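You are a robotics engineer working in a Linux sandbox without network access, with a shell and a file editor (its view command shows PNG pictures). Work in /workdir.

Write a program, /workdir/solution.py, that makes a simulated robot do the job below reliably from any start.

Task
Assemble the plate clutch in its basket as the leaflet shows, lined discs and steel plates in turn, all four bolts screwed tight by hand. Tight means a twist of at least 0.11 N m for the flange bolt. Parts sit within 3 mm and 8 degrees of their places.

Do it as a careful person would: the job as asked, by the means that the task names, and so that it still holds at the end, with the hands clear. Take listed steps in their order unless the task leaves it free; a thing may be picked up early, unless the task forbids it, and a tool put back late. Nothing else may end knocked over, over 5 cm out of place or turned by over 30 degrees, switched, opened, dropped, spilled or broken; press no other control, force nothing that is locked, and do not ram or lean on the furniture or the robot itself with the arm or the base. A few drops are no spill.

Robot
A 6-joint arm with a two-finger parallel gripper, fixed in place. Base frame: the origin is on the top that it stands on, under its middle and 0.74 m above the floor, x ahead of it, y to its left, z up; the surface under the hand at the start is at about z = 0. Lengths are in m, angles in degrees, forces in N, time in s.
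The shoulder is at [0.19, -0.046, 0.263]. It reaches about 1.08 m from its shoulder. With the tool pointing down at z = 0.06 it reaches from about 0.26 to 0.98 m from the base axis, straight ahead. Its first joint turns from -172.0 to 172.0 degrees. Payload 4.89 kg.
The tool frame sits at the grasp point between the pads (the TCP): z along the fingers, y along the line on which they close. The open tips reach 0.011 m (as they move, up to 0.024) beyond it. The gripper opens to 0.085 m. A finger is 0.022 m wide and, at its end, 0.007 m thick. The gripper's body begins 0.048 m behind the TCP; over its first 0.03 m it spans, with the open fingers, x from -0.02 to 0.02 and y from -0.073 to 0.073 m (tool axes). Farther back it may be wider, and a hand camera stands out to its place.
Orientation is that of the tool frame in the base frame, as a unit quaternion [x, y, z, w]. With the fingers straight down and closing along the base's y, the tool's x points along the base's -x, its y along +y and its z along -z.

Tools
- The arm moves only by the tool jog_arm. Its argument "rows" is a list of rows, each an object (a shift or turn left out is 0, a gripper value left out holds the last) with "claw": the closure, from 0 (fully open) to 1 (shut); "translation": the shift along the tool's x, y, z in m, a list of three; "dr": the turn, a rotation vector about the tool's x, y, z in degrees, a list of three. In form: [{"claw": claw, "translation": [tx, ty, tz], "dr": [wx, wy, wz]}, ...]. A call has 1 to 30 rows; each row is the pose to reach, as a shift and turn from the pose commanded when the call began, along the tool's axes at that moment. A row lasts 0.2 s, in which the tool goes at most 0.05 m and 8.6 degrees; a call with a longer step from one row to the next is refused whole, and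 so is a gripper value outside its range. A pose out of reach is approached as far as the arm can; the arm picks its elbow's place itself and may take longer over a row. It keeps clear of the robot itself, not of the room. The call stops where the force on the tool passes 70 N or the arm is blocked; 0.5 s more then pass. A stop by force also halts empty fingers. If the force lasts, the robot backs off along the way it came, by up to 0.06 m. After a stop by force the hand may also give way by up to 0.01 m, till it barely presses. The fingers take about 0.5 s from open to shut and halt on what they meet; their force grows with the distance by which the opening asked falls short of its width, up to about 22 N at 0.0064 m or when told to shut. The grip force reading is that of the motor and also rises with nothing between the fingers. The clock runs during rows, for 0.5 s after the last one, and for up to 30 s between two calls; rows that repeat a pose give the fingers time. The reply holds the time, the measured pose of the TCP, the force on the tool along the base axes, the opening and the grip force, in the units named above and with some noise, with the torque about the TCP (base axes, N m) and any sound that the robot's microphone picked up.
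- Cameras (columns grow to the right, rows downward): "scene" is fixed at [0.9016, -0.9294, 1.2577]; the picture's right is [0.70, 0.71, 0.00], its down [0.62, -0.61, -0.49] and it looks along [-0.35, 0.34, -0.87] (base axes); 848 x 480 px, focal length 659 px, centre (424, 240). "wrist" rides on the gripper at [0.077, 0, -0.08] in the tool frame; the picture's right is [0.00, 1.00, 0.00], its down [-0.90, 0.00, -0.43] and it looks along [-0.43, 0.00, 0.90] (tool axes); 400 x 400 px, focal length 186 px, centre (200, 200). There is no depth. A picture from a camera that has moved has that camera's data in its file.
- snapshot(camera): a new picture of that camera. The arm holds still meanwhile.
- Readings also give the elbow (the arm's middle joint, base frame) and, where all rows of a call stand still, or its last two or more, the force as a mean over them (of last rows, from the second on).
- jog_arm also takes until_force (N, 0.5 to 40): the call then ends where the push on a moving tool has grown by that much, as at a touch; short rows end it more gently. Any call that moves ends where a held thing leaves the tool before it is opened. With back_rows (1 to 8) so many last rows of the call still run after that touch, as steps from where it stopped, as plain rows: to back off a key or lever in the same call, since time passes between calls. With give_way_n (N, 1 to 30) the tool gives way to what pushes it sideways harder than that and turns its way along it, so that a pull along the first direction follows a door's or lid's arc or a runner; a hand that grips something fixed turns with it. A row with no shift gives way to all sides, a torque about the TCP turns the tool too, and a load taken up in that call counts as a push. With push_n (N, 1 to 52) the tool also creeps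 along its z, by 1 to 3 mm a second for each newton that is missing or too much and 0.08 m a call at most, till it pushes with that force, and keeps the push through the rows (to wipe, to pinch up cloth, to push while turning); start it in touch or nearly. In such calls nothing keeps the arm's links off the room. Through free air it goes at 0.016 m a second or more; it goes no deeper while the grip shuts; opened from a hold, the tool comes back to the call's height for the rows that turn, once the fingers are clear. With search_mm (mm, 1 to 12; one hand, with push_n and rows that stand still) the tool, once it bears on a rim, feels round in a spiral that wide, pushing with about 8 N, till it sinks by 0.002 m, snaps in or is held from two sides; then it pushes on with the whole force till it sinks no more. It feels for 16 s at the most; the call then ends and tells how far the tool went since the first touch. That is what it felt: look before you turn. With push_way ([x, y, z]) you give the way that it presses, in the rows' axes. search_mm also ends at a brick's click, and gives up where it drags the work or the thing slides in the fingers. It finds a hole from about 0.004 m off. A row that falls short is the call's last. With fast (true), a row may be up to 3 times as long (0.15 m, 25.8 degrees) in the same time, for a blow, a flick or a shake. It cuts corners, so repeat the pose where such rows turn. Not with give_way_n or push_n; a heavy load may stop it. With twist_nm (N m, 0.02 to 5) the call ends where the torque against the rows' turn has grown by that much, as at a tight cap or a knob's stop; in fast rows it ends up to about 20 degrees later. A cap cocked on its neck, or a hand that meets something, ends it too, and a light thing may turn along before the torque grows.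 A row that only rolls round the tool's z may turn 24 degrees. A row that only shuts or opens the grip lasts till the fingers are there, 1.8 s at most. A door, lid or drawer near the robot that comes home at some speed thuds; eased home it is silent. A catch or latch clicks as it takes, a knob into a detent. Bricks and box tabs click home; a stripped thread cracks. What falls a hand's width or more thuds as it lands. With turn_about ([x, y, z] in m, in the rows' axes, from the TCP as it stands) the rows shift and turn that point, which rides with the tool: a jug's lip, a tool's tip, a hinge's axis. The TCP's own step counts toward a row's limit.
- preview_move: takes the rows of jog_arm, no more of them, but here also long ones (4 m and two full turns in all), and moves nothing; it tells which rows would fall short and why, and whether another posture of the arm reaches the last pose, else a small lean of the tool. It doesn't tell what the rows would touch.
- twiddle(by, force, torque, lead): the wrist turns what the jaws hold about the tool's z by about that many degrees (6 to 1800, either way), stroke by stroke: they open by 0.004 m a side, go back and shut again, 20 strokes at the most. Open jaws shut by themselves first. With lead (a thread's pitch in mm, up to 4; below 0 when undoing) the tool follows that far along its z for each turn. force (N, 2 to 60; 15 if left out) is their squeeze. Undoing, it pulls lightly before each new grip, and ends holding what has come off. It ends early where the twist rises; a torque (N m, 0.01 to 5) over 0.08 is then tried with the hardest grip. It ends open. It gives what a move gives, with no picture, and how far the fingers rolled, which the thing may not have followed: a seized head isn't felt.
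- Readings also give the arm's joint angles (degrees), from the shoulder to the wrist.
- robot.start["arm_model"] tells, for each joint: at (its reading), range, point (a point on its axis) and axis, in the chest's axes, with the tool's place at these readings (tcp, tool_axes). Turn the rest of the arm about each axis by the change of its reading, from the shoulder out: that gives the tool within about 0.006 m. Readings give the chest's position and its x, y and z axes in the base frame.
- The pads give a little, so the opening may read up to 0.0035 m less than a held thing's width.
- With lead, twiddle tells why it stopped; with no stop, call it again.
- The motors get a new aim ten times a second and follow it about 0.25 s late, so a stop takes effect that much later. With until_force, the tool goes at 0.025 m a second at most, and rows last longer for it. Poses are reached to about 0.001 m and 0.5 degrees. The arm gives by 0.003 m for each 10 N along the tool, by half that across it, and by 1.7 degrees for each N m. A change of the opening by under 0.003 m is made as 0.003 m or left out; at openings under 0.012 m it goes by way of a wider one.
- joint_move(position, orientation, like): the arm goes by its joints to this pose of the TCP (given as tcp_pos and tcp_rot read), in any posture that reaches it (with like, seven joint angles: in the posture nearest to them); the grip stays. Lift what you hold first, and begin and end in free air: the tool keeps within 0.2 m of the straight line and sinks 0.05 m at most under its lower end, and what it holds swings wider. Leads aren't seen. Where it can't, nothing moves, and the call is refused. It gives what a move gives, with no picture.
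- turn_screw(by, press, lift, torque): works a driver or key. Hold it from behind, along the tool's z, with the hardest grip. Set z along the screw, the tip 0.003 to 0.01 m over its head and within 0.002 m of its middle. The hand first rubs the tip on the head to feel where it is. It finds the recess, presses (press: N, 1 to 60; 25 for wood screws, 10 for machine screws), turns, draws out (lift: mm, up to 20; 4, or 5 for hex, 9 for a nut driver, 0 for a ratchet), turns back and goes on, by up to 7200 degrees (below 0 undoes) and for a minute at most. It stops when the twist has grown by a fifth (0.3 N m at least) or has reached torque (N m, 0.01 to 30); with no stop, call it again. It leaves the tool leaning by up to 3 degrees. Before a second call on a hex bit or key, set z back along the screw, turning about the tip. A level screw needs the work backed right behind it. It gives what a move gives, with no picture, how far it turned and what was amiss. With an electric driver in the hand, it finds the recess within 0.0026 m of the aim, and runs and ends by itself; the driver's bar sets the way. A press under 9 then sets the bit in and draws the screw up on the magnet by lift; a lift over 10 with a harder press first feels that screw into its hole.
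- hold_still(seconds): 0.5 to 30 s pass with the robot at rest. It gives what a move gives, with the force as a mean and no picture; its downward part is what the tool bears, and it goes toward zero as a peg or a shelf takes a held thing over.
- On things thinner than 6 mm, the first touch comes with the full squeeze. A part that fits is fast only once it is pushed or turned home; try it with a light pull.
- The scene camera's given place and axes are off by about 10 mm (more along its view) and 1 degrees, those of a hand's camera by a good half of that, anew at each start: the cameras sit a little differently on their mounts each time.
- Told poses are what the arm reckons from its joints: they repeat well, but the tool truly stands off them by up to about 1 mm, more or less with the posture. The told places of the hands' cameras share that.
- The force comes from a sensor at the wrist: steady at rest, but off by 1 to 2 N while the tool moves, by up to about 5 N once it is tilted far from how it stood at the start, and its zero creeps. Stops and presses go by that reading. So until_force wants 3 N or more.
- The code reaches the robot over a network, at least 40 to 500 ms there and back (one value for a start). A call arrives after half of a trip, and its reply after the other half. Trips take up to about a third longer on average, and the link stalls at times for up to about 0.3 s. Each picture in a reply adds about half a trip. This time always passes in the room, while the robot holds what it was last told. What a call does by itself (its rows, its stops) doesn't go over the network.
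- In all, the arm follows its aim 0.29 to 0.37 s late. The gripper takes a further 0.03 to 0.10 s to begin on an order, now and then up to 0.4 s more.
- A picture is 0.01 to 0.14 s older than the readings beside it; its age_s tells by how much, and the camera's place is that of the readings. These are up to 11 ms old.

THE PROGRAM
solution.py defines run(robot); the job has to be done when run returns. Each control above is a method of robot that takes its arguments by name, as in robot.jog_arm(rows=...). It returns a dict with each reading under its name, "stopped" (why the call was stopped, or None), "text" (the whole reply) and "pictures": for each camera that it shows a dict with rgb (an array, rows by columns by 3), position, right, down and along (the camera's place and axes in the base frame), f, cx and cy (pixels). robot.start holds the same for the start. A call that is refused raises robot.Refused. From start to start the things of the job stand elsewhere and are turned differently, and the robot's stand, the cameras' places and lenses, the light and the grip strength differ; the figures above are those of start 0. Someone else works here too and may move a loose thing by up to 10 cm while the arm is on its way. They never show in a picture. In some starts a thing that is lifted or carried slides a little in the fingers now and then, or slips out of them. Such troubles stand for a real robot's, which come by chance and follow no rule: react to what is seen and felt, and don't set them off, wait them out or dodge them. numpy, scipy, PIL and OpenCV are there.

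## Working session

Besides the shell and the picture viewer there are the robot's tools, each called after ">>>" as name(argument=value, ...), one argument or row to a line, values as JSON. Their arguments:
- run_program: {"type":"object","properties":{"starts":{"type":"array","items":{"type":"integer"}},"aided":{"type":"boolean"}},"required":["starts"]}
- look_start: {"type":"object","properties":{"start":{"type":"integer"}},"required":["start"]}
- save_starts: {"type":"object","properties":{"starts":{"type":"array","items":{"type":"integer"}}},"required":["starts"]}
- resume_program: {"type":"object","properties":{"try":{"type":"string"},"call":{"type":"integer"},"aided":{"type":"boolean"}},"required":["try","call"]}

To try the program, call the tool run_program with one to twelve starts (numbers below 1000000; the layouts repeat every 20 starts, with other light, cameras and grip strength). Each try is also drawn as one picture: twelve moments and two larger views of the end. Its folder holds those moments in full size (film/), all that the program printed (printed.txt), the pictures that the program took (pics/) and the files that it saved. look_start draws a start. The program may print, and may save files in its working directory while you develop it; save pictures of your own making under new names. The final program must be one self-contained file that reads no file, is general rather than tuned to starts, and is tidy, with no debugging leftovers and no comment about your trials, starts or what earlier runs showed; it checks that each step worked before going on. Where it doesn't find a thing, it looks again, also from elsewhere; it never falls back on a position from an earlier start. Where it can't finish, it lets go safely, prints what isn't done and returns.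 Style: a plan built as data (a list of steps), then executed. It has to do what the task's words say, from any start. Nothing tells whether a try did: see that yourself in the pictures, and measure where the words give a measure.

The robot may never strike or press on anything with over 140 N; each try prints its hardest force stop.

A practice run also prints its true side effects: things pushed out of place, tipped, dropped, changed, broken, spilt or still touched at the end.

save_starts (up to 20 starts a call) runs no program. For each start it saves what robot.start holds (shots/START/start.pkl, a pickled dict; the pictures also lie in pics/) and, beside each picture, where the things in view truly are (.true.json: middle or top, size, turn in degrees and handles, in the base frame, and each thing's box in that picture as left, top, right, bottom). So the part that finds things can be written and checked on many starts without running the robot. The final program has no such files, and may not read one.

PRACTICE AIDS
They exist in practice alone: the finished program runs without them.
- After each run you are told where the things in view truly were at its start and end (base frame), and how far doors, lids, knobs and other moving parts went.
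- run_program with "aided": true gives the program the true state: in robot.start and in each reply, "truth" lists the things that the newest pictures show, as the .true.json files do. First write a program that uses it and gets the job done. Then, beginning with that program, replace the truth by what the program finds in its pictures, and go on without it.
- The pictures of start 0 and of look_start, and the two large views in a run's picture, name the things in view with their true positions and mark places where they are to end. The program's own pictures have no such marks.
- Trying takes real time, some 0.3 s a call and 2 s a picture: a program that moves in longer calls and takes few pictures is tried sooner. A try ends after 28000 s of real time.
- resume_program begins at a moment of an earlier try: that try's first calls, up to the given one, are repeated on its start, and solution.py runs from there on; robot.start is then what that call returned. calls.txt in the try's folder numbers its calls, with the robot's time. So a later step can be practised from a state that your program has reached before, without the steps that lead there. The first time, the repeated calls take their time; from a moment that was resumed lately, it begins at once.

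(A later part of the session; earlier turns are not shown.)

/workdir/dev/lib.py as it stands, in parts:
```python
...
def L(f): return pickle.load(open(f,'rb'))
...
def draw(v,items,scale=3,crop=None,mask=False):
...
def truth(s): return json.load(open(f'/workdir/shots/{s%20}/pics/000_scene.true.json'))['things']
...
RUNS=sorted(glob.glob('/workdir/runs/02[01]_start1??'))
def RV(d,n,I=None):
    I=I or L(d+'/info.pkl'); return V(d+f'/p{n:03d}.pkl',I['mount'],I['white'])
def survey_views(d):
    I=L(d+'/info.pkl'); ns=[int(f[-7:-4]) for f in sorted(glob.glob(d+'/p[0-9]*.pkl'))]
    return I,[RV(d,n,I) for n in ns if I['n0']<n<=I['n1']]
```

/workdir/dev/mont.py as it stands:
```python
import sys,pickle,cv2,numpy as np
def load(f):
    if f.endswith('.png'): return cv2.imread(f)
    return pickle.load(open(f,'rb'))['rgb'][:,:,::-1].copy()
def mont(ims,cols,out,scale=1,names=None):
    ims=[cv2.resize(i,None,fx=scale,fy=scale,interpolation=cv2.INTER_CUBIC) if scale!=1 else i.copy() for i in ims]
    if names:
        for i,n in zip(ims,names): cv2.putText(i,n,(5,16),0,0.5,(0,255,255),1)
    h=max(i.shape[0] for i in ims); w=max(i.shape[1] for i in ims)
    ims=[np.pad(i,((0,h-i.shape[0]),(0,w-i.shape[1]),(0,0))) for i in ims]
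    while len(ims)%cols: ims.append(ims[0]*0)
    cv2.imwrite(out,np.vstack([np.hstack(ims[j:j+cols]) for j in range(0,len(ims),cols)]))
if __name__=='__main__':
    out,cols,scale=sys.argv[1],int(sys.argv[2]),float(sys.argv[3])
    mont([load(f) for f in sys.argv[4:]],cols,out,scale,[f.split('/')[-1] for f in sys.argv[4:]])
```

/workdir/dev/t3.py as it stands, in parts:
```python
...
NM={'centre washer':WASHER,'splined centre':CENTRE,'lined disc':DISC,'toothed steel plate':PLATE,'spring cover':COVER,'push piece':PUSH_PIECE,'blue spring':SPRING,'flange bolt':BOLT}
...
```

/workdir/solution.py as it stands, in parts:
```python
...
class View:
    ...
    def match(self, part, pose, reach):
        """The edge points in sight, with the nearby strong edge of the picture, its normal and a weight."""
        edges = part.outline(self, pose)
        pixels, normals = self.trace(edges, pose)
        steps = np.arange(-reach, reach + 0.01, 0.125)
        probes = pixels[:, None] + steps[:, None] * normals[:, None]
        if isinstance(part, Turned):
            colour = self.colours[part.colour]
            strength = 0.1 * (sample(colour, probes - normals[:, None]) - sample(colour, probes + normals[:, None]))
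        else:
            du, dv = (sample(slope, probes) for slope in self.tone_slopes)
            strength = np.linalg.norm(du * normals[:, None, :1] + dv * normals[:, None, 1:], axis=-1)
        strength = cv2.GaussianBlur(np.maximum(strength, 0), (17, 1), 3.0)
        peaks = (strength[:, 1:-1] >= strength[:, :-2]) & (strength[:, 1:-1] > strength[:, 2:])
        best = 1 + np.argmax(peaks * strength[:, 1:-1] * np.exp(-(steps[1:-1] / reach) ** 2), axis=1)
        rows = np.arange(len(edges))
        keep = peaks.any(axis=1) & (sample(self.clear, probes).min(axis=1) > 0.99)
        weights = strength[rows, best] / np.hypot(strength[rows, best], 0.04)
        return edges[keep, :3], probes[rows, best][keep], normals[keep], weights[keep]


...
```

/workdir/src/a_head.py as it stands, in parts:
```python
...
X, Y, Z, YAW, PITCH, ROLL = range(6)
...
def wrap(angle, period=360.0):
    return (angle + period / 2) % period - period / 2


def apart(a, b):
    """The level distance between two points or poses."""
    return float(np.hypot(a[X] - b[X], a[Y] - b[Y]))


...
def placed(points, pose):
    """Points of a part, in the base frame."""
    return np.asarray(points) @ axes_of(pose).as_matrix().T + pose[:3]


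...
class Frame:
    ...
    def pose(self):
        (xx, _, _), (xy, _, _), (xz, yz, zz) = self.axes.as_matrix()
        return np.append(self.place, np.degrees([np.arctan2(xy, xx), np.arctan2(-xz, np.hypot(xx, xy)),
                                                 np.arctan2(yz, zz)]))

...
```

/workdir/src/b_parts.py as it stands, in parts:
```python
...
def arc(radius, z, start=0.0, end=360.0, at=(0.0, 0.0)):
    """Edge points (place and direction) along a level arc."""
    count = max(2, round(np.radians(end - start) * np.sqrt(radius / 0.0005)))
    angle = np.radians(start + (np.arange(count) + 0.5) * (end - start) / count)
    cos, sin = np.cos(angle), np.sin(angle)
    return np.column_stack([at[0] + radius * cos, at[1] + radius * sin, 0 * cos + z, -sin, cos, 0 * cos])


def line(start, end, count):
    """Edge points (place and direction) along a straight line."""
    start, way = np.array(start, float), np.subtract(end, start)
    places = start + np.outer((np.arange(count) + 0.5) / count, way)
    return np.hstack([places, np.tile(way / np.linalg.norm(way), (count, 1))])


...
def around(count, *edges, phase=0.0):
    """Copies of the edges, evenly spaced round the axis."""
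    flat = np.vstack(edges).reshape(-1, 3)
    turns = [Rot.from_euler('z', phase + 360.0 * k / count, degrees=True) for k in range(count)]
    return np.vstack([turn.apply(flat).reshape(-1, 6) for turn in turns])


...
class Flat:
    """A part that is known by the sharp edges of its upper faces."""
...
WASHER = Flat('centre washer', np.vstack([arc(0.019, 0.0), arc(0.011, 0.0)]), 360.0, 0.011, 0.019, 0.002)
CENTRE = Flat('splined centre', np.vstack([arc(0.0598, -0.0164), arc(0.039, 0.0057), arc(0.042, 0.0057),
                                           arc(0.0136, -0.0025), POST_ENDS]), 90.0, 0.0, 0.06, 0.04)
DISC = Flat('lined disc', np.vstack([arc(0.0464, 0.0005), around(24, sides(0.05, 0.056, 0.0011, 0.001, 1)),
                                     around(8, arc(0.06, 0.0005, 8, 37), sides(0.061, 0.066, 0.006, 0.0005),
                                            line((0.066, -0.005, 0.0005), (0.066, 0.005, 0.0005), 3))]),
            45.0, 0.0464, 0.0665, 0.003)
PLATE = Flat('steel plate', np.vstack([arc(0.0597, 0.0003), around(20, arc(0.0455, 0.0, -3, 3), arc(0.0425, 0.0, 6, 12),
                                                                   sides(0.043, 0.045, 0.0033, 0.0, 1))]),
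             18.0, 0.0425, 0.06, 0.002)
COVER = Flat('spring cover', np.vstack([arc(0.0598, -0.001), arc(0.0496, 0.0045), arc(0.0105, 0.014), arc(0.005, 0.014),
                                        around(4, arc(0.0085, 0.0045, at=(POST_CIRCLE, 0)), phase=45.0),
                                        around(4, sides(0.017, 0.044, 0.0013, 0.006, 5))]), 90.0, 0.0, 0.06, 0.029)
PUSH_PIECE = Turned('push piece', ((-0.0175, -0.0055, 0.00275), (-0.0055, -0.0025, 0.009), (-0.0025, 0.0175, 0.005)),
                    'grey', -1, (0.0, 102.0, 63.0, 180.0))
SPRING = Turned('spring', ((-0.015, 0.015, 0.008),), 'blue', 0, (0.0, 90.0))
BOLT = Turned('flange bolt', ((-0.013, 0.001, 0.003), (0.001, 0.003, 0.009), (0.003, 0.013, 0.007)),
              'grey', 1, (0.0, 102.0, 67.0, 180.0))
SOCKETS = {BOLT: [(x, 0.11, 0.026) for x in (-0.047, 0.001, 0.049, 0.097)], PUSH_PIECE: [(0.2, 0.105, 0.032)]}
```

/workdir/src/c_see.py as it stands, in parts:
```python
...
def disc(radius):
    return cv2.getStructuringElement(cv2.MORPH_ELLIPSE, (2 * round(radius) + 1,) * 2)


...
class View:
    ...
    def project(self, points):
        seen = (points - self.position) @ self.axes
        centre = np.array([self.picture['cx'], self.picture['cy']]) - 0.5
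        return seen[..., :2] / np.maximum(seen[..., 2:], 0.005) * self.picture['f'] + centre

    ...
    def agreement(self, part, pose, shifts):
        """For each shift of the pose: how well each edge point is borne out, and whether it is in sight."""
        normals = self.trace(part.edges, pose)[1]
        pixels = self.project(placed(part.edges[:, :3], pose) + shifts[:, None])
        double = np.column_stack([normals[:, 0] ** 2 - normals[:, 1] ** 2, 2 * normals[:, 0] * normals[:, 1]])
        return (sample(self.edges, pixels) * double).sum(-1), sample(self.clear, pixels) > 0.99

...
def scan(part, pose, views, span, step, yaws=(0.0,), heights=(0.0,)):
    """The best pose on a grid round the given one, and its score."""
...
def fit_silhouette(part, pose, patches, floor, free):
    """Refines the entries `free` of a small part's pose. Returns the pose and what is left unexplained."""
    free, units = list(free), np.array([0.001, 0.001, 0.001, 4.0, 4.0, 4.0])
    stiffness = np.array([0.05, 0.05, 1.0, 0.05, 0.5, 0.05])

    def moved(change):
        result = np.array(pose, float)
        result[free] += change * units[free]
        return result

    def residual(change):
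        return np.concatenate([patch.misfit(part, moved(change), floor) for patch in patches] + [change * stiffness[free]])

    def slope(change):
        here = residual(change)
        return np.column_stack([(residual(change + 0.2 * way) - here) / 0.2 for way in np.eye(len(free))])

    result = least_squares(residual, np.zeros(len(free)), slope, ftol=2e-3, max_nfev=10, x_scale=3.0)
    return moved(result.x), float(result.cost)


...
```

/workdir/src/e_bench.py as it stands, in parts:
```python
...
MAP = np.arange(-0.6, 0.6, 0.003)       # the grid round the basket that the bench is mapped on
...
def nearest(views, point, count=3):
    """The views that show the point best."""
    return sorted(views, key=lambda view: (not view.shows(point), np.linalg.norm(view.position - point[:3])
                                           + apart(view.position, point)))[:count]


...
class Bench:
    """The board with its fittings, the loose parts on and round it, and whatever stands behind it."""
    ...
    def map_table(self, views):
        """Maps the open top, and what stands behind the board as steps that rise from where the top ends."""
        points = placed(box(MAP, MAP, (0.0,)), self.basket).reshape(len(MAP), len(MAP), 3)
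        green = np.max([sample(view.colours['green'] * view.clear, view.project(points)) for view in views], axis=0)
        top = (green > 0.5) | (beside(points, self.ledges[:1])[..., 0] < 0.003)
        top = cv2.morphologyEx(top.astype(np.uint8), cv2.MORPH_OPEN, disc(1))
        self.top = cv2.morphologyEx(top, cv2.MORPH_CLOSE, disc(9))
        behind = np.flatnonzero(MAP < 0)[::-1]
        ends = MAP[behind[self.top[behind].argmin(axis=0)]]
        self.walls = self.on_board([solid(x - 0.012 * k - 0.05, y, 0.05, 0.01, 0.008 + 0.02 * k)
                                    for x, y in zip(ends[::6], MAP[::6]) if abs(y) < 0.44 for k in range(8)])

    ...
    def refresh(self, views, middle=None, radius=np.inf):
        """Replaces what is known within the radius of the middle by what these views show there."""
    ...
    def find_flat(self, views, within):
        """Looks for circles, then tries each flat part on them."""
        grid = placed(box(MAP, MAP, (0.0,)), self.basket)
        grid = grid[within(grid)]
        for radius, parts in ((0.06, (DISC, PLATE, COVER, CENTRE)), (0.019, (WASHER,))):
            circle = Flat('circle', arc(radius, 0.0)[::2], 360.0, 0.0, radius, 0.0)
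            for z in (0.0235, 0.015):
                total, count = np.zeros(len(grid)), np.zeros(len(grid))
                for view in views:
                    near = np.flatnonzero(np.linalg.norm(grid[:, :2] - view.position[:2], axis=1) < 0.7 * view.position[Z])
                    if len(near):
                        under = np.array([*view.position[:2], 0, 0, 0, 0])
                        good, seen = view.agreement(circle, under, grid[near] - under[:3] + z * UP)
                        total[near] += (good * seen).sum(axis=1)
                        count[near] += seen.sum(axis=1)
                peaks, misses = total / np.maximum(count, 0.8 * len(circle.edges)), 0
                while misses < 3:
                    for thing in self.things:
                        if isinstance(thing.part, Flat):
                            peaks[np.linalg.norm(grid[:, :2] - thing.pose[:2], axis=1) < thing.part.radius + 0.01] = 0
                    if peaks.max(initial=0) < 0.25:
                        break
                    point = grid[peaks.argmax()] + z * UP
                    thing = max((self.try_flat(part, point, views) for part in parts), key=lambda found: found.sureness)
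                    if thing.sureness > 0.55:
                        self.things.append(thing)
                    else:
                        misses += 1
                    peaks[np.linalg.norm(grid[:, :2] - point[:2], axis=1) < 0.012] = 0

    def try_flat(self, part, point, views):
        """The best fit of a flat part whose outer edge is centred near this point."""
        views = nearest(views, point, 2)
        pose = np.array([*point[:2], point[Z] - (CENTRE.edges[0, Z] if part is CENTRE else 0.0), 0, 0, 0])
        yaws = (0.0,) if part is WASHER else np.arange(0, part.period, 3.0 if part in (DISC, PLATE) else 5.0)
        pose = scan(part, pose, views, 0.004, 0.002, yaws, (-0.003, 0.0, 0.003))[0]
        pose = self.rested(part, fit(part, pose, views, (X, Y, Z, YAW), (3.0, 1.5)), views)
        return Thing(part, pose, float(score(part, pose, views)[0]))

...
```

View /workdir/v/a.png

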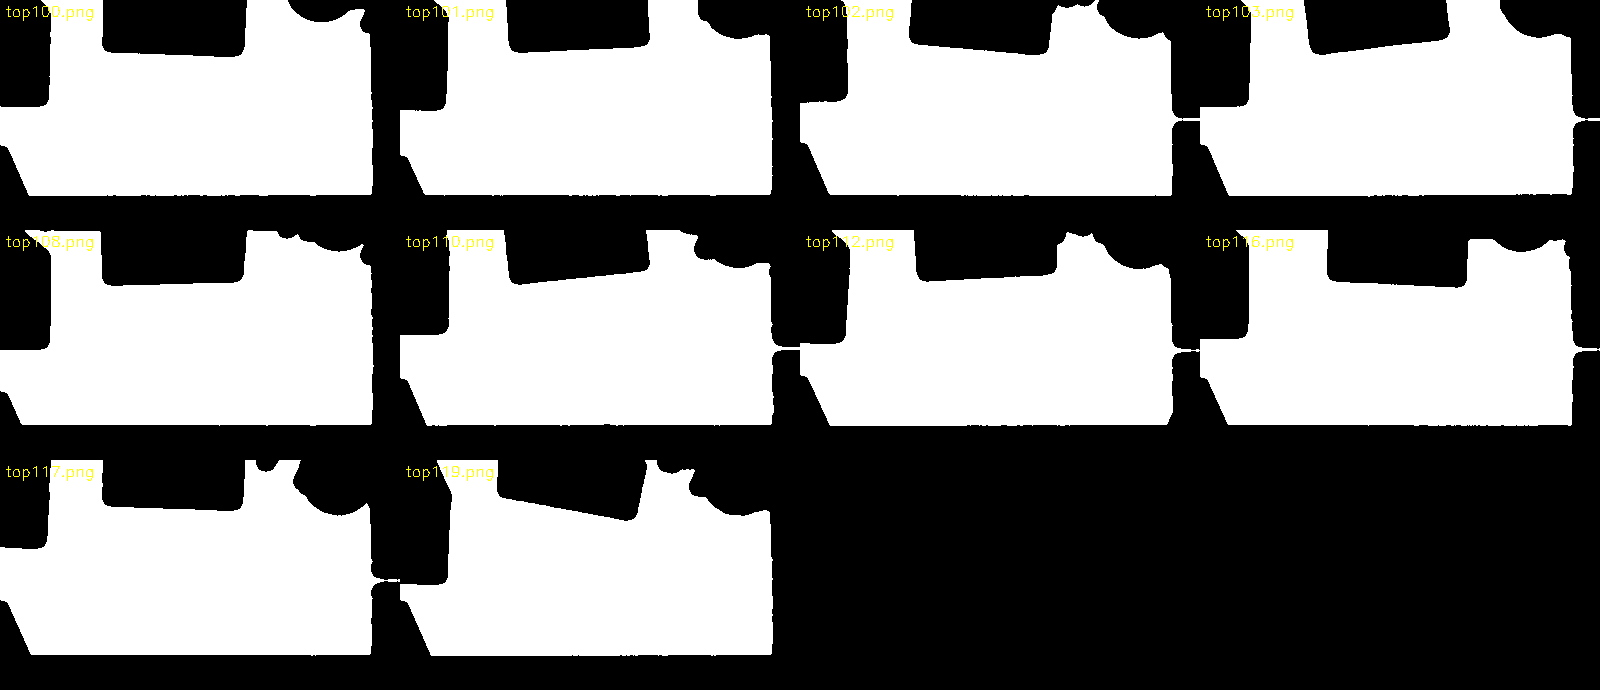

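```bash
cd /workdir && python3 - <<'E'
p='src/e_bench.py'; s=open(p).read()
s=s.replace('''        """Looks for circles, then tries each flat part on them."""''','''        """Looks for patterns that are the same at any turn, then tries the flat parts that show them."""''')
s=s.replace("""        for radius, parts in ((0.06, (DISC, PLATE, COVER, CENTRE)), (0.019, (WASHER,))):
            circle = Flat('circle', arc(radius, 0.0)[::2], 360.0, 0.0, radius, 0.0)
""","""        for edges, parts in ((around(37, line((0.05, 0, 0), (0.056, 0, 0), 1)), (DISC,)),
                             (arc(0.06, 0.0)[::2], (PLATE, COVER, CENTRE)), (arc(0.019, 0.0)[::2], (WASHER,))):
            pattern = Flat('pattern', edges, 360.0, 0.0, 0.0, 0.0)
""")
s=s.replace("view.agreement(circle, under","view.agreement(pattern, under").replace("len(circle.edges)","len(edges)")
s=s.replace("""        pose = scan(part, pose, views, 0.004, 0.002, yaws,""","""        pose = scan(part, pose, views, 0.006 if part is DISC else 0.004, 0.002, yaws,""")
open(p,'w').write(s)
E
(python3 dev/t3.py 0 1 2 3 4 & python3 dev/t3.py 5 6 7 8 9; wait) 2>&1 | cut -c1-600 | sed 's/flange //g'
python3 - <<'E'
import sys; sys.path.insert(0,'dev')
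from lib import *
ims=[]
for k,pts in ((4,[(-132,129),(-145,-164),(-160,-50)]),(8,[(-118,169),(69,517)]),(9,[(-130,20)])):
    I,vs=survey_views(RUNS[k])
    for q in pts:
        c=placed([q[0]/1000,q[1]/1000,0.01],I['basket'])
        for v in nearest(vs,c):
            ims.append(cv2.getRectSubPix(np.asarray(v.picture['rgb'])[:,:,::-1].copy(),(70,70),tuple(map(float,v.project(c[None])[0]))))
mont(ims,6,'v/a.png',3.5)
E
```

```text
117 | t 10 | 20 | [0.3 0.4 0.2] | cen0.93 fla0.87 lin0.71 pus0.62 spl0.77 spr0.65 ste0.68 | EXTRA bolt [-151.   42.   10.] [262.  98.] 0.62
100 | t 10 | 19 | [0.5 0.4 0.3] | cen0.93 fla0.74 lin0.58 pus0.74 spl0.71 spr0.62 ste0.66
101 | t 12 | 19 | [0.4 0.4 0.3] | cen0.93 fla0.76 lin0.67 pus0.67 spl0.79 spr0.64 ste0.68 | EXTRA bolt [-86. 122.  21.] [260. 110.] 0.79
102 | t 14 | 21 | [0.3 0.3 0.3] | cen0.92 fla0.75 lin0.71 pus0.62 spl0.77 spr0.66 ste0.74 | EXTRA bolt [102.  37.  21.] [174. 105.] 0.70 | EXTRA bolt [-139.   63.   11.] [96. 97.] 0.60 | EXTRA bolt [-142.   31.   10.] [99. 96.] 0.60
103 | t 11 | 23 | [0.6 0.6 0.3] | cen0.92 fla0.71 lin0.69 pus0.62 spl0.69 spr0.65 ste0.67 | EXTRA bolt [-132.  129.    7.] [42. 66.] 0.79 | EXTRA bolt [-145. -164.   13.] [0. 0.] 0.63 | EXTRA bolt [-159.  -60.   12.] [258. 101.] 0.57 | EXTRA bolt [-160.  -39.   13.] [0. 0.] 0.54 | EXTRA bolt [-172.   72.   13.] [265.  98.] 0.60
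108 | t 12 | 20 | [0.4 0.4 0.2] | cen0.93 lin0.65 pus0.74 spl0.79 spr0.6 ste0.69 | EXTRA bolt [-20. 136.  21.] [289.  96.] 0.77 | BAD bolt t100 as bolt [-1.   2.1 -0.6] [ 76. 101.] | EXTRA bolt [-86. 113.  22.] [274. 103.] 0.74 | EXTRA bolt [-142.   51.   11.] [105. 101.] 0.54
110 | t 12 | 20 | [0.3 0.3 0.2] | cen0.93 fla0.74 lin0.7 pus0.7 spl0.75 spr0.75 ste0.71 | EXTRA bolt [  3. 142.  21.] [215. 110.] 0.81 | EXTRA bolt [-85. 124.  22.] [ 63. 108.] 0.78 | EXTRA bolt [265. 512.   9.] [162.  94.] 0.62
112 | t 11 | 19 | [0.4 0.3 0.2] | cen0.93 fla0.76 lin0.69 pus0.71 spl0.8 spr0.66 ste0.71
116 | t 10 | 20 | [0.3 0.3 0.4] | cen0.93 fla0.75 lin0.72 pus0.69 spl0.78 spr0.66 ste0.71 | EXTRA bolt [-118.  169.   13.] [  0. 180.] 0.61 | EXTRA push piece [ 69. 517.   8.] [157. 130.] 0.67
119 | t 11 | 21 | [0.5 0.3 0.2] | cen0.92 fla0.67 lin0.7 pus0.69 spl0.76 spr0.65 ste0.68 | EXTRA bolt [-130.   26.    9.] [259.  79.] 0.58 | EXTRA bolt [-133.    4.    8.] [251.  67.] 0.61
```

View /workdir/v/a.png

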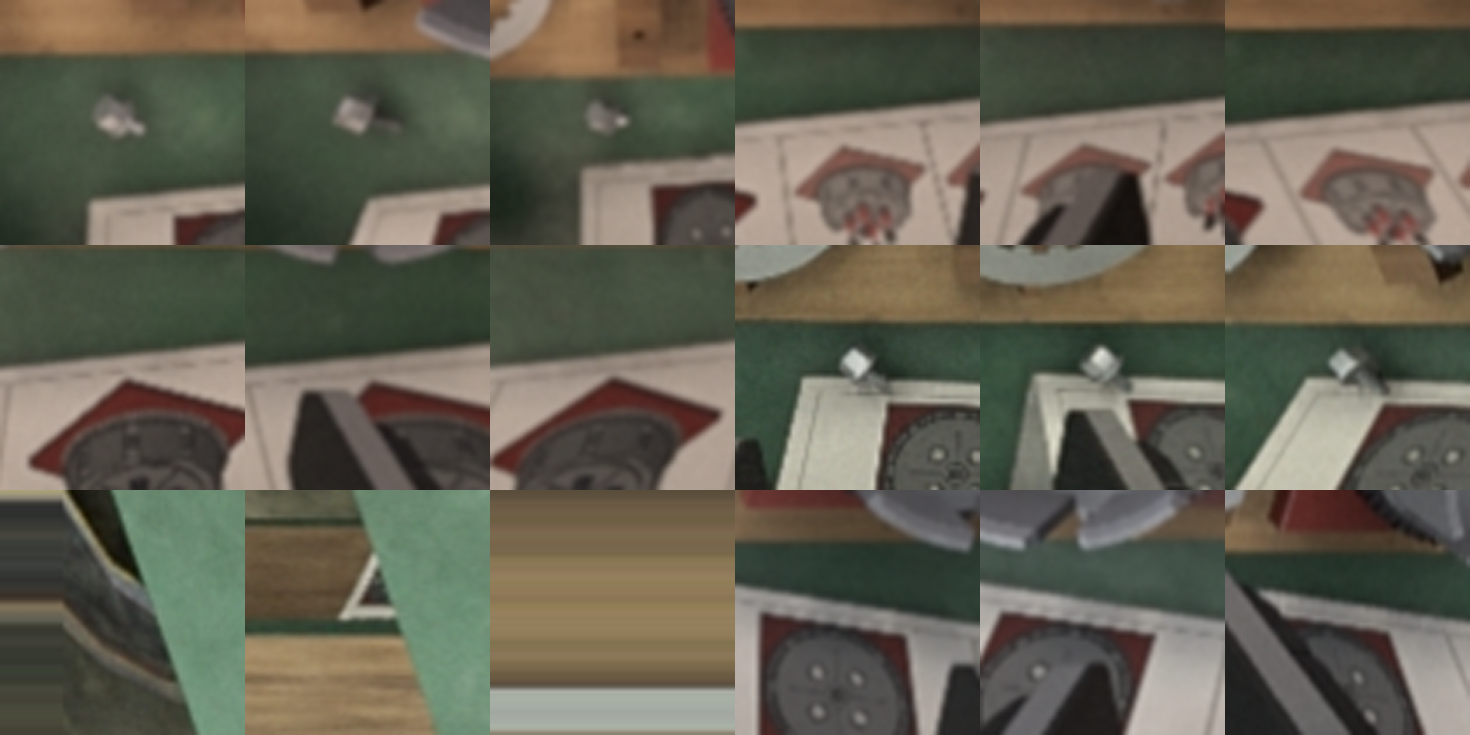

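```bash
cd /workdir && python3 - <<'E'
p='src/e_bench.py'; s=open(p).read()
s=s.replace("""        self.top = cv2.morphologyEx(top, cv2.MORPH_CLOSE, disc(9))
        behind = np.flatnonzero(MAP < 0)[::-1]
        ends = MAP[behind[self.top[behind].argmin(axis=0)]]
""","""        top = cv2.morphologyEx(top, cv2.MORPH_CLOSE, disc(9))
        self.top = cv2.erode(top, disc(1))
        behind = np.flatnonzero(MAP < 0)[::-1]
        ends = MAP[behind[top[behind].argmin(axis=0)]]
""")
s=s.replace("if thing.sureness > 0.55:","if thing.sureness > 0.48:")
open(p,'w').write(s)
E
(python3 dev/t3.py 0 1 2 3 4 & python3 dev/t3.py 5 6 7 8 9; wait) 2>&1 | cut -c1-600 | sed 's/flange //g' | cut -d'|' -f1,3,6-
cat > dev/t4.py <<'E'
from lib import *
from t3 import NM
import time,copy
ims=[]
for d in [RUNS[int(a)] for a in sys.argv[1:]]:
    I,vs=survey_views(d); b=Bench(I['basket']); b.map_table(vs); b.refresh(vs); T0=list(b.things)
    for t,a,h in I['pairs']:
        if t['tilt']<20 and t['name']!='push piece': continue
        out=[]
        for ns in ((a,h),(h,)):
            b.things=list(T0); views=[RV(d,n,I) for n in ns]
            tr=[u for u in L(d+f'/p{ns[-1]-0:03d}.pkl')['truth'] or [] if u['name']==t['name']]
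            u=min(tr,key=lambda u:apart(u['centre'],t['centre'])) if tr else t
            c=np.array(u['centre']); t0=time.time(); b.refresh(views,c,0.03)
            new=[x for x in b.things if x not in T0]
            out.append(' / '.join(f'{x.part.name[:5]} {((x.pose[:3]-c)*1000).round(1)} {x.pose[3:5].round()} {x.sureness:.2f}' for x in new)+' %.1fs'%(time.time()-t0))
        print(d[-3:],t['name'][:5],u['tilt'],u['yaw'],*out,sep=' | ')
        if u['tilt']>20: ims.append(draw(views[0],[(x.part,x.pose) for x in new],4,300) if new else cv2.resize(views[0].picture['rgb'][:,:,::-1],(300,300)))
mont(ims,5,f'v/b{sys.argv[1]}.png')
E
(python3 dev/t4.py 0 1 2 3 4 & python3 dev/t4.py 5 6 7 8 9; wait) 2>&1 | cut -c1-250; python3 dev/mont.py v/a.png 1 1 v/b0.png v/b5.png
```

```text
108 | 19 | EXTRA bolt [-20. 136.  21.] [289.  96.] 0.77 | BAD bolt t100 as bolt [-1.   2.1 -0.6] [ 76. 101.] | EXTRA bolt [-86. 113.  22.] [274. 103.] 0.74
110 | 19 | EXTRA bolt [  3. 142.  21.] [215. 110.] 0.81 | EXTRA bolt [-85. 124.  22.] [ 63. 108.] 0.78
112 | 19 
116 | 20 | EXTRA bolt [-118.  169.   13.] [  0. 180.] 0.61 | EXTRA push piece [ 69. 517.   8.] [157. 130.] 0.67
119 | 19 
117 | 19 
100 | 19 
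101 | 19 | EXTRA bolt [-86. 122.  21.] [260. 110.] 0.79
102 | 19 | EXTRA bolt [102.  37.  21.] [174. 105.] 0.70
103 | 20 | EXTRA bolt [-132.  129.    7.] [42. 66.] 0.79 | EXTRA bolt [-172.   72.   13.] [265.  98.] 0.60
108 | push  | 0 | 62.0 | push  [-0.4  0.7 -0.5] [0. 0.] 0.75 0.3s | push  [ -6.9   0.6 -10.2] [179. 126.] 0.78 0.3s
108 | flang | 100 | 74.0 | flang [-1.1  2.1 -1. ] [74. 93.] 0.75 0.3s | flang [-1.5  1.8 -1.3] [74. 95.] 0.73 0.6s
110 | push  | 0 | -21.0 | push  [-0.7 -0.  -0.5] [0. 0.] 0.87 0.3s | flang [-0.5  0.  -5. ] [0. 0.] 0.88 0.3s
110 | blue  | 90 | -89.0 | sprin [-1.3 -0.3 -1.1] [181.  91.] 0.90 0.5s | sprin [-1.  -0.6 -0.6] [ 1. 90.] 0.90 0.4s
112 | push  | 0 | -14.0 | push  [ 0.2  0.5 -0.5] [0. 0.] 0.79 0.4s | push  [ -6.5   1.1 -10. ] [178. 117.] 0.82 0.3s
112 | flang | 100 | 124.0 | flang [ 0.2  0.3 -0.8] [123.  93.] 0.77 0.5s | flang [-1.2  0.6 -2.8] [111.  73.] 0.79 0.5s
116 | push  | 0 | -165.0 | push  [-0.3  0.3 -0.5] [0. 0.] 0.76 0.4s | push  [ -6.    0.2 -10.2] [179. 124.] 0.79 0.3s
116 | flang | 106 | -44.0 | flang [ 0.1  0.3 -1.2] [ 22. 103.] 0.79 0.3s | flang [-0.6  0.1 -1.5] [ 23. 109.] 0.80 0.4s
119 | push  | 103 | -31.0 |  0.3s | push  [-1.5  0.5 -0.4] [211.  95.] 0.69 0.1s
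119 | flang | 107 | 157.0 | flang [-0.8  1.8 -1. ] [92. 93.] 0.78 0.7s | flang [-1.2  2.1 -1.4] [88. 93.] 0.77 0.6s
117 | push  | 0 | -70.0 | push  [-0.8  0.4 -0.5] [0. 0.] 0.70 0.2s | push  [ -7.5   0.  -10.6] [184. 119.] 0.71 0.2s
100 | push  | 0 | -41.0 | push  [ 0.9 -0.4 -0.5] [0. 0.] 0.76 0.5s | push  [ -7.1  -0.5 -10.6] [183. 120.] 0.80 0.4s
100 | flang | 100 | -96.0 | flang [ 0.2 -0.6 -0.5] [265.  92.] 0.74 0.5s | flang [-1.  -0.6 -2.5] [272.  84.] 0.75 0.4s
101 | push  | 0 | 142.0 | push  [-0.2 -0.2 -0.5] [0. 0.] 0.78 0.5s | push  [ -6.5  -0.1 -10. ] [180. 120.] 0.83 0.5s
101 | flang | 106 | -62.0 | flang [ 0.5 -0.  -0.9] [  3. 104.] 0.80 0.3s | flang [-0.1  0.1 -1.3] [  4. 109.] 0.80 0.2s
102 | push  | 103 | 67.0 |  0.3s |  0.2s
102 | flang | 107 | -112.0 | flang [-0.7  0.5 -1.1] [186. 109.] 0.83 0.5s | flang [-1.1  0.6 -1.3] [185. 112.] 0.83 0.3s
103 | push  | 103 | 106.0 |  0.4s | push  [-1.7 -0.6  0.1] [285. 104.] 0.69 0.6s
103 | flang | 107 | 83.0 | flang [-0.4 -0.8 -0.4] [ 20. 104.] 0.80 0.5s | flang [-1.3 -0.5 -1.7] [ 21. 108.] 0.83 0.8s
```

View /workdir/v/a.png

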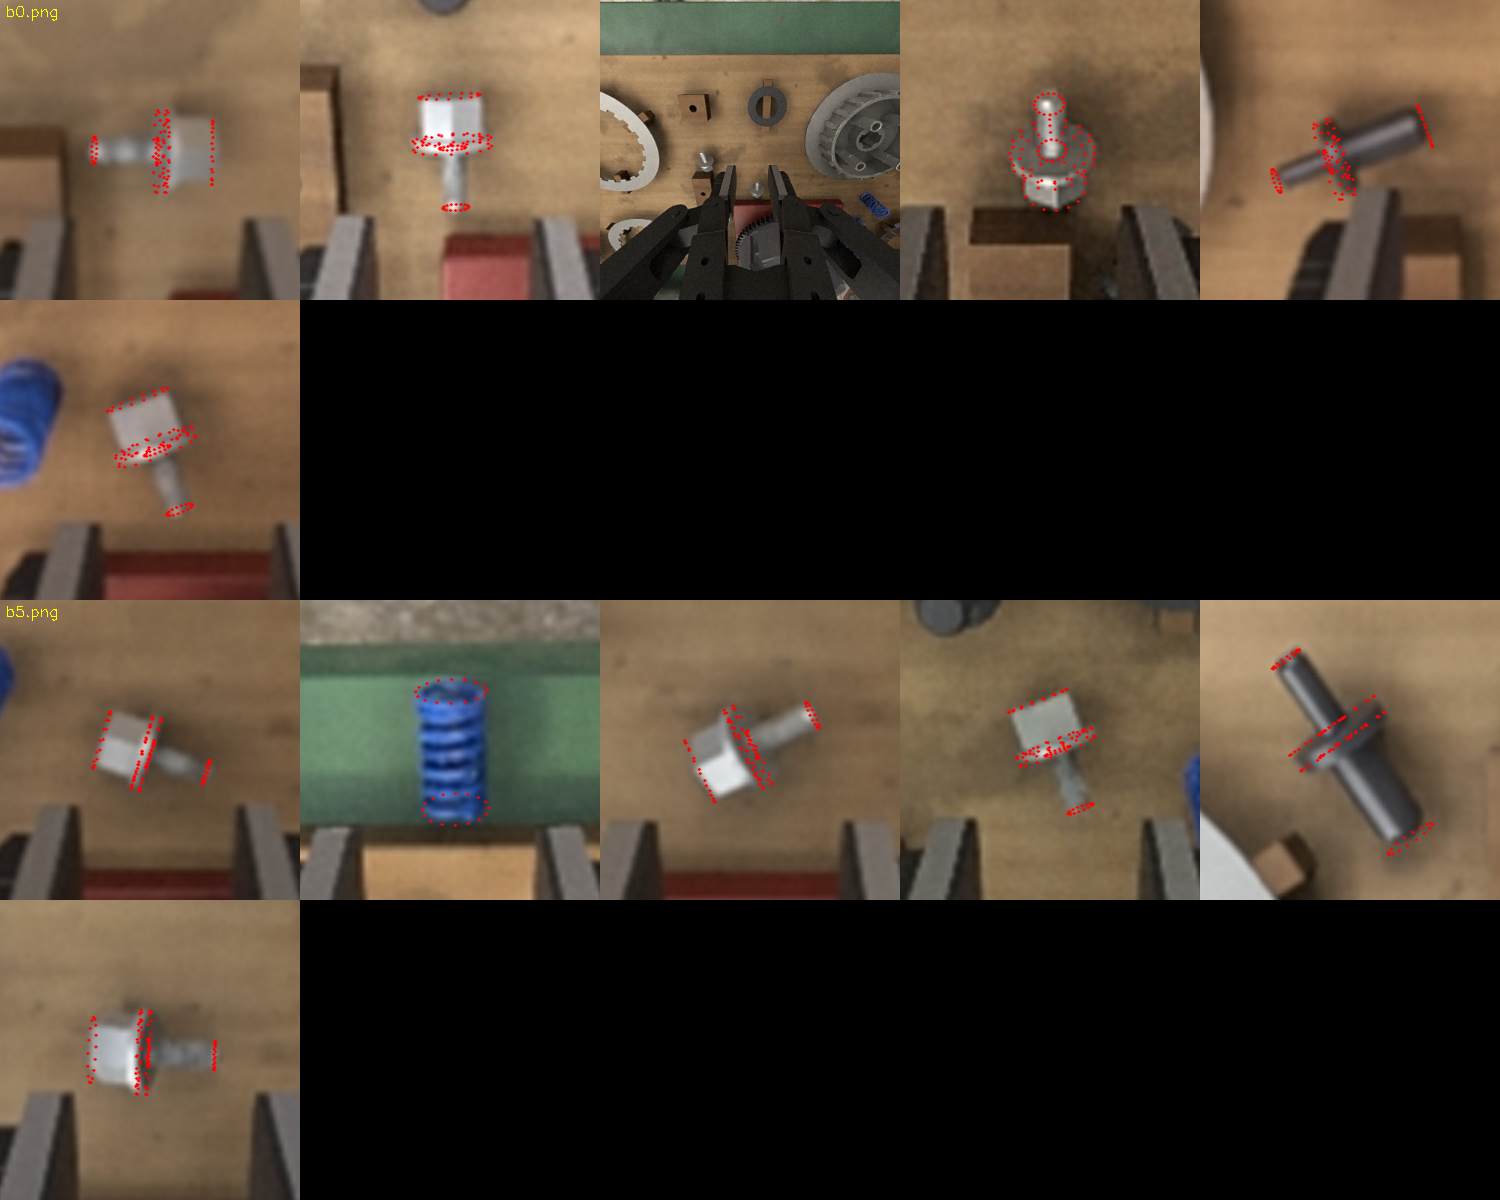

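```bash
cd /workdir && sed -i 's/stiffness = np.array(\[0.05, 0.05, 1.0, 0.05, 0.5, 0.05\])/stiffness = np.array([0.05, 0.05, 1.5, 0.05, 1.5, 0.05])/' src/c_see.py && sed -i 's/(0.0, 102.0, 63.0, 180.0)/(0.0, 103.0, 63.0, 180.0)/; s/(0.0, 102.0, 67.0, 180.0)/(0.0, 103.0, 67.0, 180.0)/' src/b_parts.py && python3 - <<'E'
import sys; sys.path.insert(0,'dev')
from lib import *
fs=sorted(glob.glob('runs/0[01]?_start0/*.pkl')); ims=[];names=[]
for f in fs:
    c=L(f)
    if isinstance(c,dict) and 'rgb' in c and c['rgb'].shape[1]==400 and c.get('tcp_pos') is not None and np.hypot(c['tcp_pos'][0]-0.347,c['tcp_pos'][1]+0.366)<0.1:
        ims.append(c['rgb'][:,:,::-1]); names.append(f[5:8]+f.split('/')[-1][:-4])
print(len(fs),len(ims)); mont(ims,10,'v/a.png',0.45,names)
E
```

```text
187 109
```

View /workdir/v/a.png

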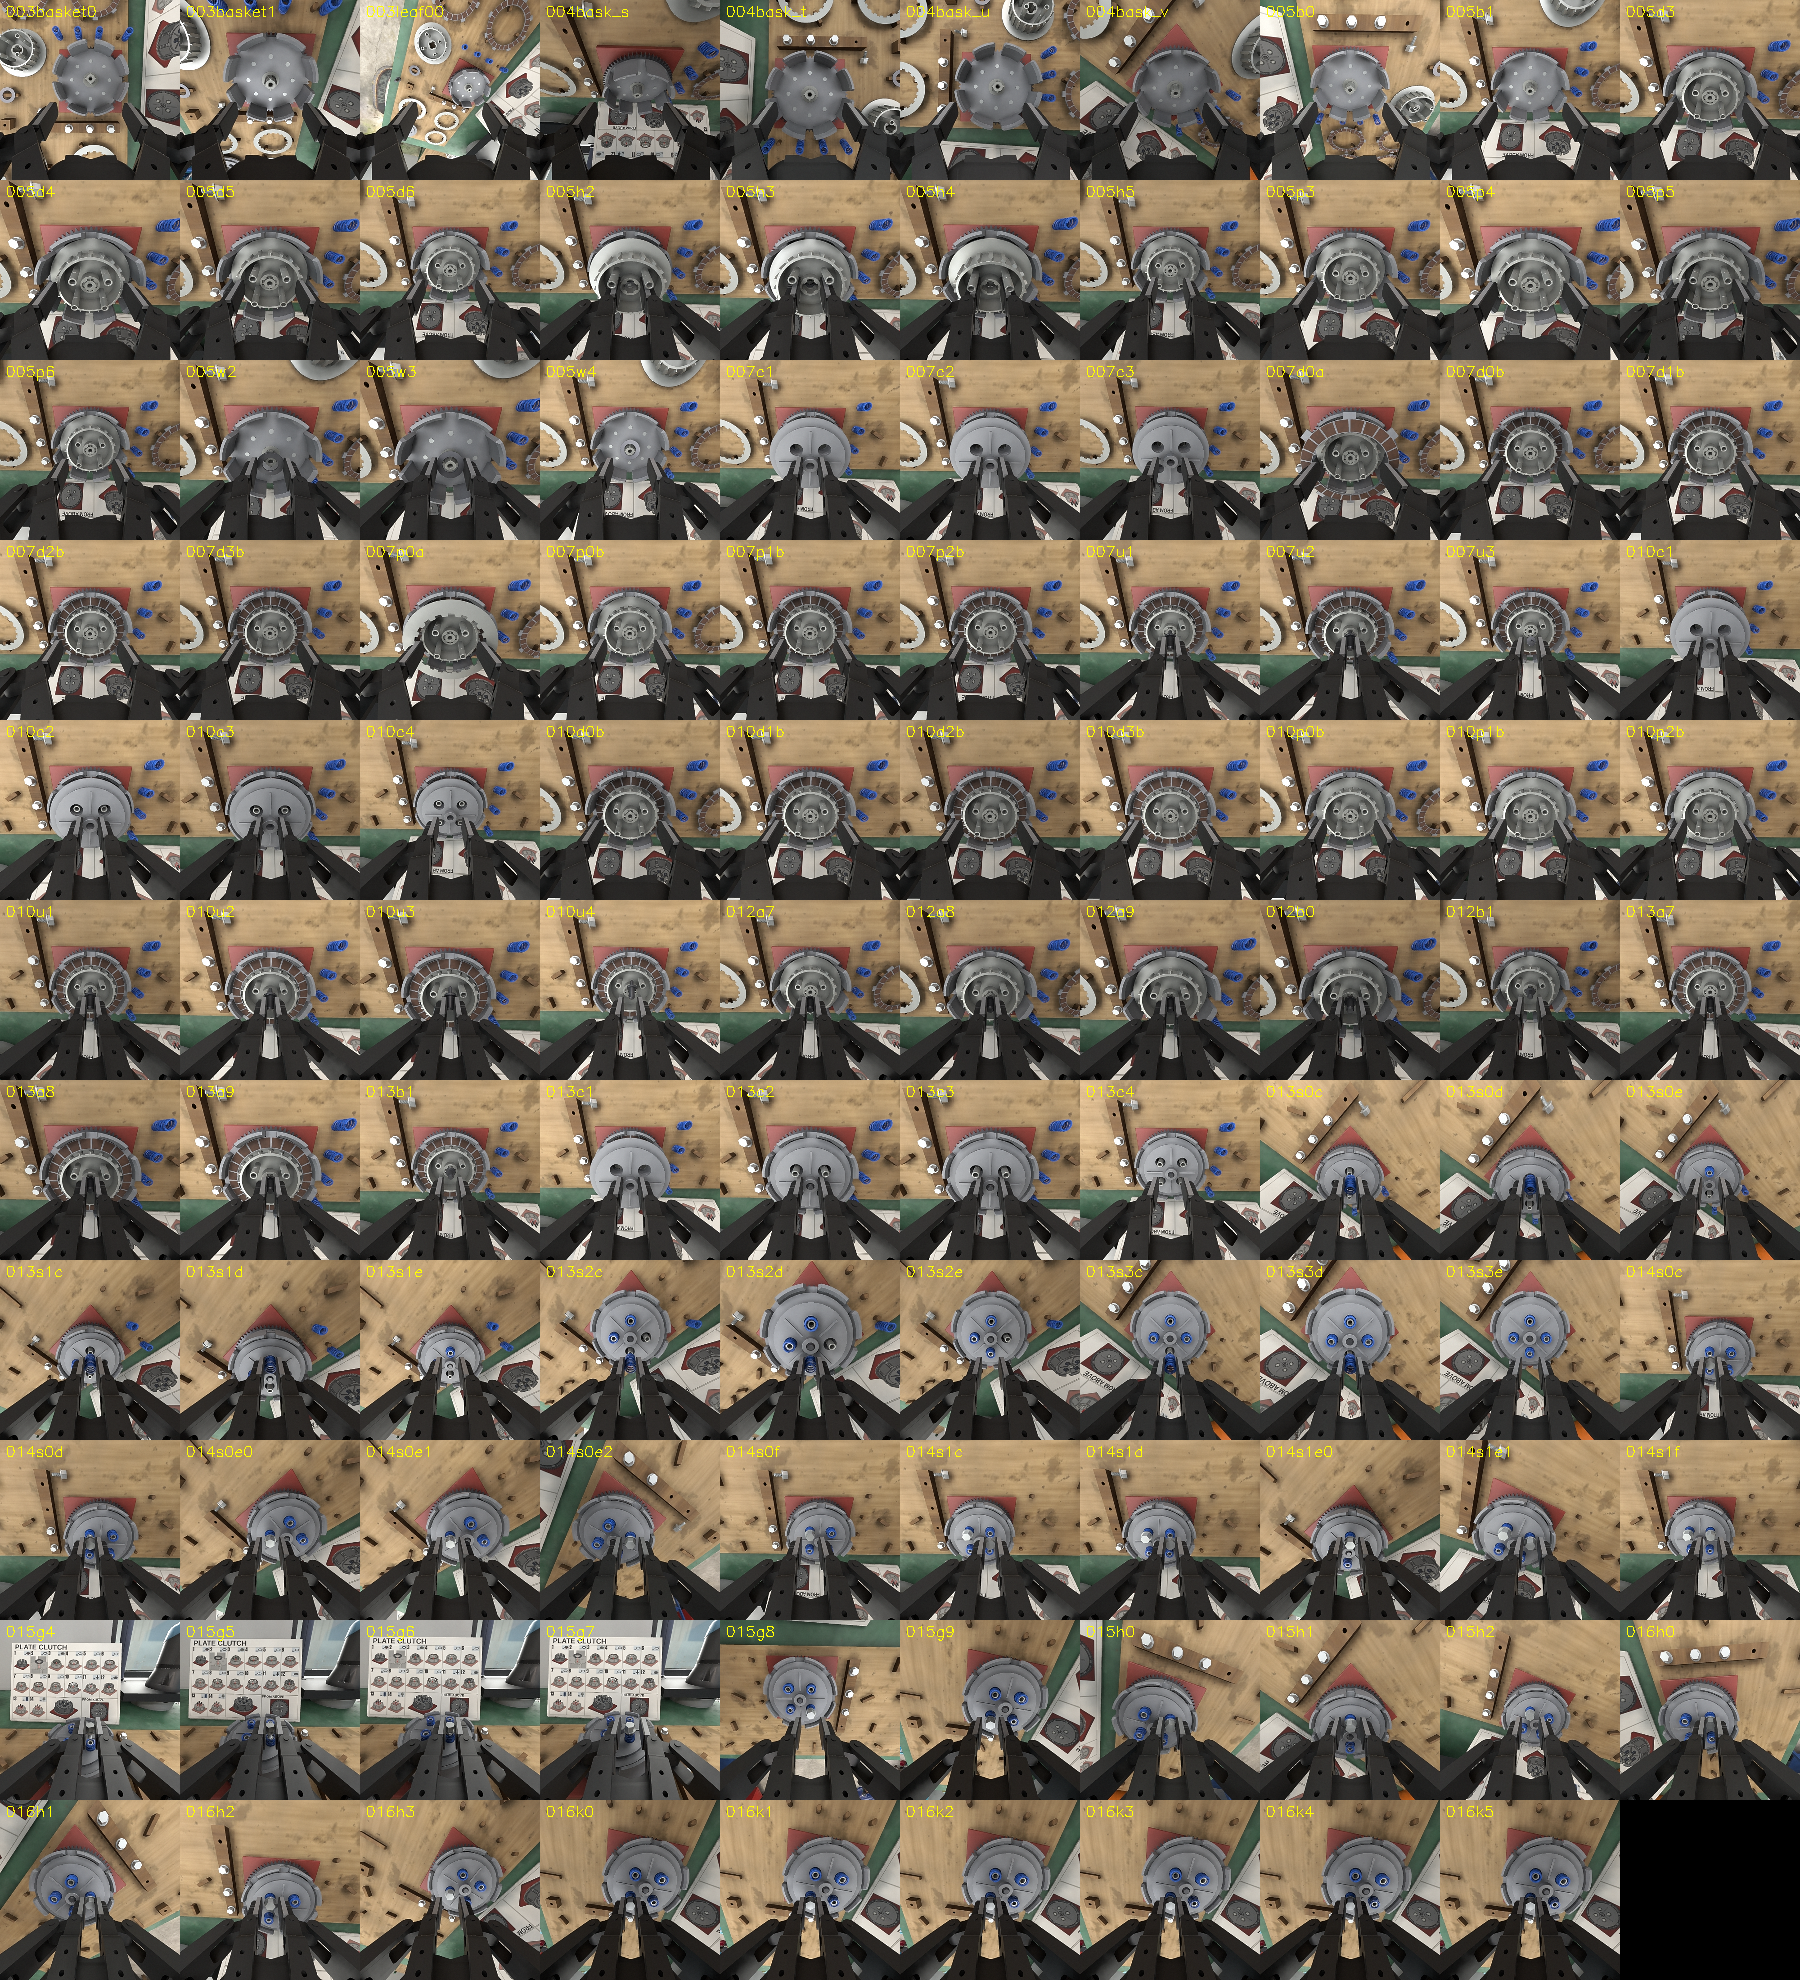

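```bash
cd /workdir && ls runs/016_start0 runs/015_start0 | head -60 | tr '\n' ' '; echo; cat dev/base1.py | head -70; ls runs/016_start0/*.py 2>/dev/null; tail -40 runs/016_start0/printed.txt | cut -c1-220; python3 - <<'E'
import sys; sys.path.insert(0,'dev')
from lib import *
print([(t['name'],t['centre'],t['size'],t.get('tilt')) for t in truth(0) if t['name'] not in ('lined disc','toothed steel plate')])
for k in (1,3):
    I,vs=survey_views(RUNS[k]); b=Bench(I['basket']); b.map_table(vs); b.find_small=lambda *a:0; b.refresh(vs)
    print([(t.part.name[:5],round(wrap(t.pose[YAW]-b.basket[YAW],t.part.period),1)) for t in b.things])
E
```

```text
runs/015_start0: calls.txt film film.png g0.pkl g1.pkl g2.pkl g3.pkl g4.pkl g5.pkl g6.pkl g7.pkl g8.pkl g9.pkl h0.pkl h1.pkl h2.pkl log.txt pics printed.txt sc.pkl solution.py  runs/016_start0: calls.txt film film.png h0.pkl h1.pkl h2.pkl h3.pkl k0.pkl k1.pkl k2.pkl k3.pkl k4.pkl k5.pkl log.txt pics printed.txt solution.py 
import numpy as np, pickle, time, os
from scipy.spatial.transform import Rotation as Rot
LOG = open('log.txt', 'w', buffering=1)
def log(*a): print(*a, file=LOG)
def down(yaw=0.0, tilt=0.0):
    return Rot.from_euler('z', yaw, degrees=True) * Rot.from_quat([0, 1, 0, 0]) * Rot.from_euler('y', tilt, degrees=True)
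def tip(w): return 0.011 + np.sqrt(0.0576**2 - (w / 2 - 0.0054)**2) - 0.0441
def claw(w): return float(np.clip(1 - w / 0.085, 0, 1))
class Arm:
    def __init__(s, robot):
        s.r = robot; s.last = robot.start; s.n = 0
        s.p = s.mp; s.R = s.mR
    @property
    def mp(s): return np.array(s.last['tcp_pos'], float)
    @property
    def mR(s): return Rot.from_quat(s.last['tcp_rot'])
    def call(s, name, tag='', **kw):
        s.n += 1
        r = s.last = getattr(s.r, name)(**kw)
        if name == 'jog_arm' and not r['stopped'] and 'push_n' not in kw and 'give_way_n' not in kw:
            q = kw['rows'][-1]
            s.p = s.p + s.R.apply(q.get('translation', [0,0,0])); s.R = s.R * Rot.from_rotvec(q.get('dr', [0,0,0]), degrees=True)
            s.p = s.p + 0.25 * (s.mp - s.p); s.R = s.R * Rot.from_rotvec(0.25 * (s.R.inv() * s.mR).as_rotvec())
        else: s.p = s.mp; s.R = s.mR
        if tag: s.show(tag)
        return r
    def show(s, tag):
        r = s.last
        std = ('time','tcp_pos','tcp_rot','ft_force','wrist_torque','width','grasp_force','joint angles','elbow','joints allow','chest')
        extra = [l for l in r['text'].split('\n') if not l.startswith(std)]
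        log(s.n, tag, 'p', (s.mp*1000).round(1), 'F', r['ft_force'], 'w', round(r['width']*1000,1), 'g', r['grasp_force'], *[e[:110] for e in extra])
    def go(s, p=None, R=None, w=None, step=0.045, astep=8.0, hold=0, tag='', **kw):
        p = s.p if p is None else np.array(p, float); R = s.R if R is None else R
        while True:
            d = s.R.inv().apply(p - s.p); o = (s.R.inv() * R).as_rotvec(degrees=True)
            n = max(1, int(np.ceil(max(np.linalg.norm(d) / step, np.linalg.norm(o) / astep))))
            m = min(n, 30 - hold)
            rows = [dict(translation=list(d * k / n), dr=list(o * k / n)) for k in range(1, m + 1)]
            if m == n: rows += [dict(rows[-1]) for _ in range(hold)]
            if w is not None:
                for q in rows: q['claw'] = claw(w)
            r = s.call('jog_arm', tag, rows=rows, **kw)
            if r['stopped'] or m == n: return r
    def rel(s, d, step=0.045, hold=0, tag='', **kw):
        d = s.R.inv().apply(d); n = max(1, int(np.ceil(np.linalg.norm(d) / step)))
        rows = [dict(translation=list(d * k / n)) for k in range(1, n + 1)]
        rows += [dict(rows[-1]) for _ in range(hold)]
        return s.call('jog_arm', tag, rows=rows, **kw)
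    def grip(s, w, tag='grip'):
        return s.call('jog_arm', tag, rows=[dict(claw=claw(w))] * 3)
    def push(s, n, rows=5, tag='push', **kw):
        return s.call('jog_arm', tag, rows=[dict(translation=[0,0,0])] * rows, push_n=n, **kw)
    def snap(s, name, cam='wrist'):
        s.n += 1
        r = s.r.snapshot(camera=cam)
        pic = dict(r['pictures'][cam]); pic['tcp_pos'] = s.last['tcp_pos']; pic['tcp_rot'] = s.last['tcp_rot']; pic['width'] = s.last['width']; pic['truth'] = r.get('truth')
        pickle.dump(pic, open(name + '.pkl', 'wb'))
        return pic
B = np.array([0.3477, -0.3651])
runs/016_start0/solution.py
[('centre washer', [0.547, -0.33, 0.021], [0.038, 0.038, 0.002], 0), ('splined centre', [0.517, -0.435, 0.032], [0.12, 0.12, 0.04], 0), ('push piece', [0.591, -0.274, 0.03], [0.018, 0.018, 0.035], 0), ('spring cover', [0.507, -0.01, 0.027], [0.12, 0.12, 0.029], 0), ('blue spring', [0.424, -0.475, 0.027], [0.016, 0.016, 0.03], 0), ('blue spring', [0.376, -0.475, 0.027], [0.016, 0.016, 0.03], 0), ('blue spring', [0.328, -0.475, 0.027], [0.016, 0.016, 0.03], 0), ('blue spring', [0.262, -0.474, 0.027], [0.016, 0.016, 0.03], 0), ('flange bolt', [0.466, -0.286, 0.022], [0.018, 0.018, 0.026], 100)]
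[('lined', np.float64(-0.2)), ('lined', np.float64(-0.1)), ('lined', np.float64(-0.4)), ('lined', np.float64(-0.1)), ('steel', np.float64(-0.0)), ('sprin', np.float64(2.6)), ('steel', np.float64(0.0)), ('steel', np.float64(0.0)), ('splin', np.float64(2.1)), ('centr', np.float64(-7.6))]
[('lined', np.float64(-0.1)), ('lined', np.float64(0.0)), ('lined', np.float64(0.0)), ('lined', np.float64(0.0)), ('steel', np.float64(0.0)), ('steel', np.float64(-0.0)), ('sprin', np.float64(-0.3)), ('steel', np.float64(0.0)), ('splin', np.float64(0.5)), ('centr', np.float64(-4.1))]
```

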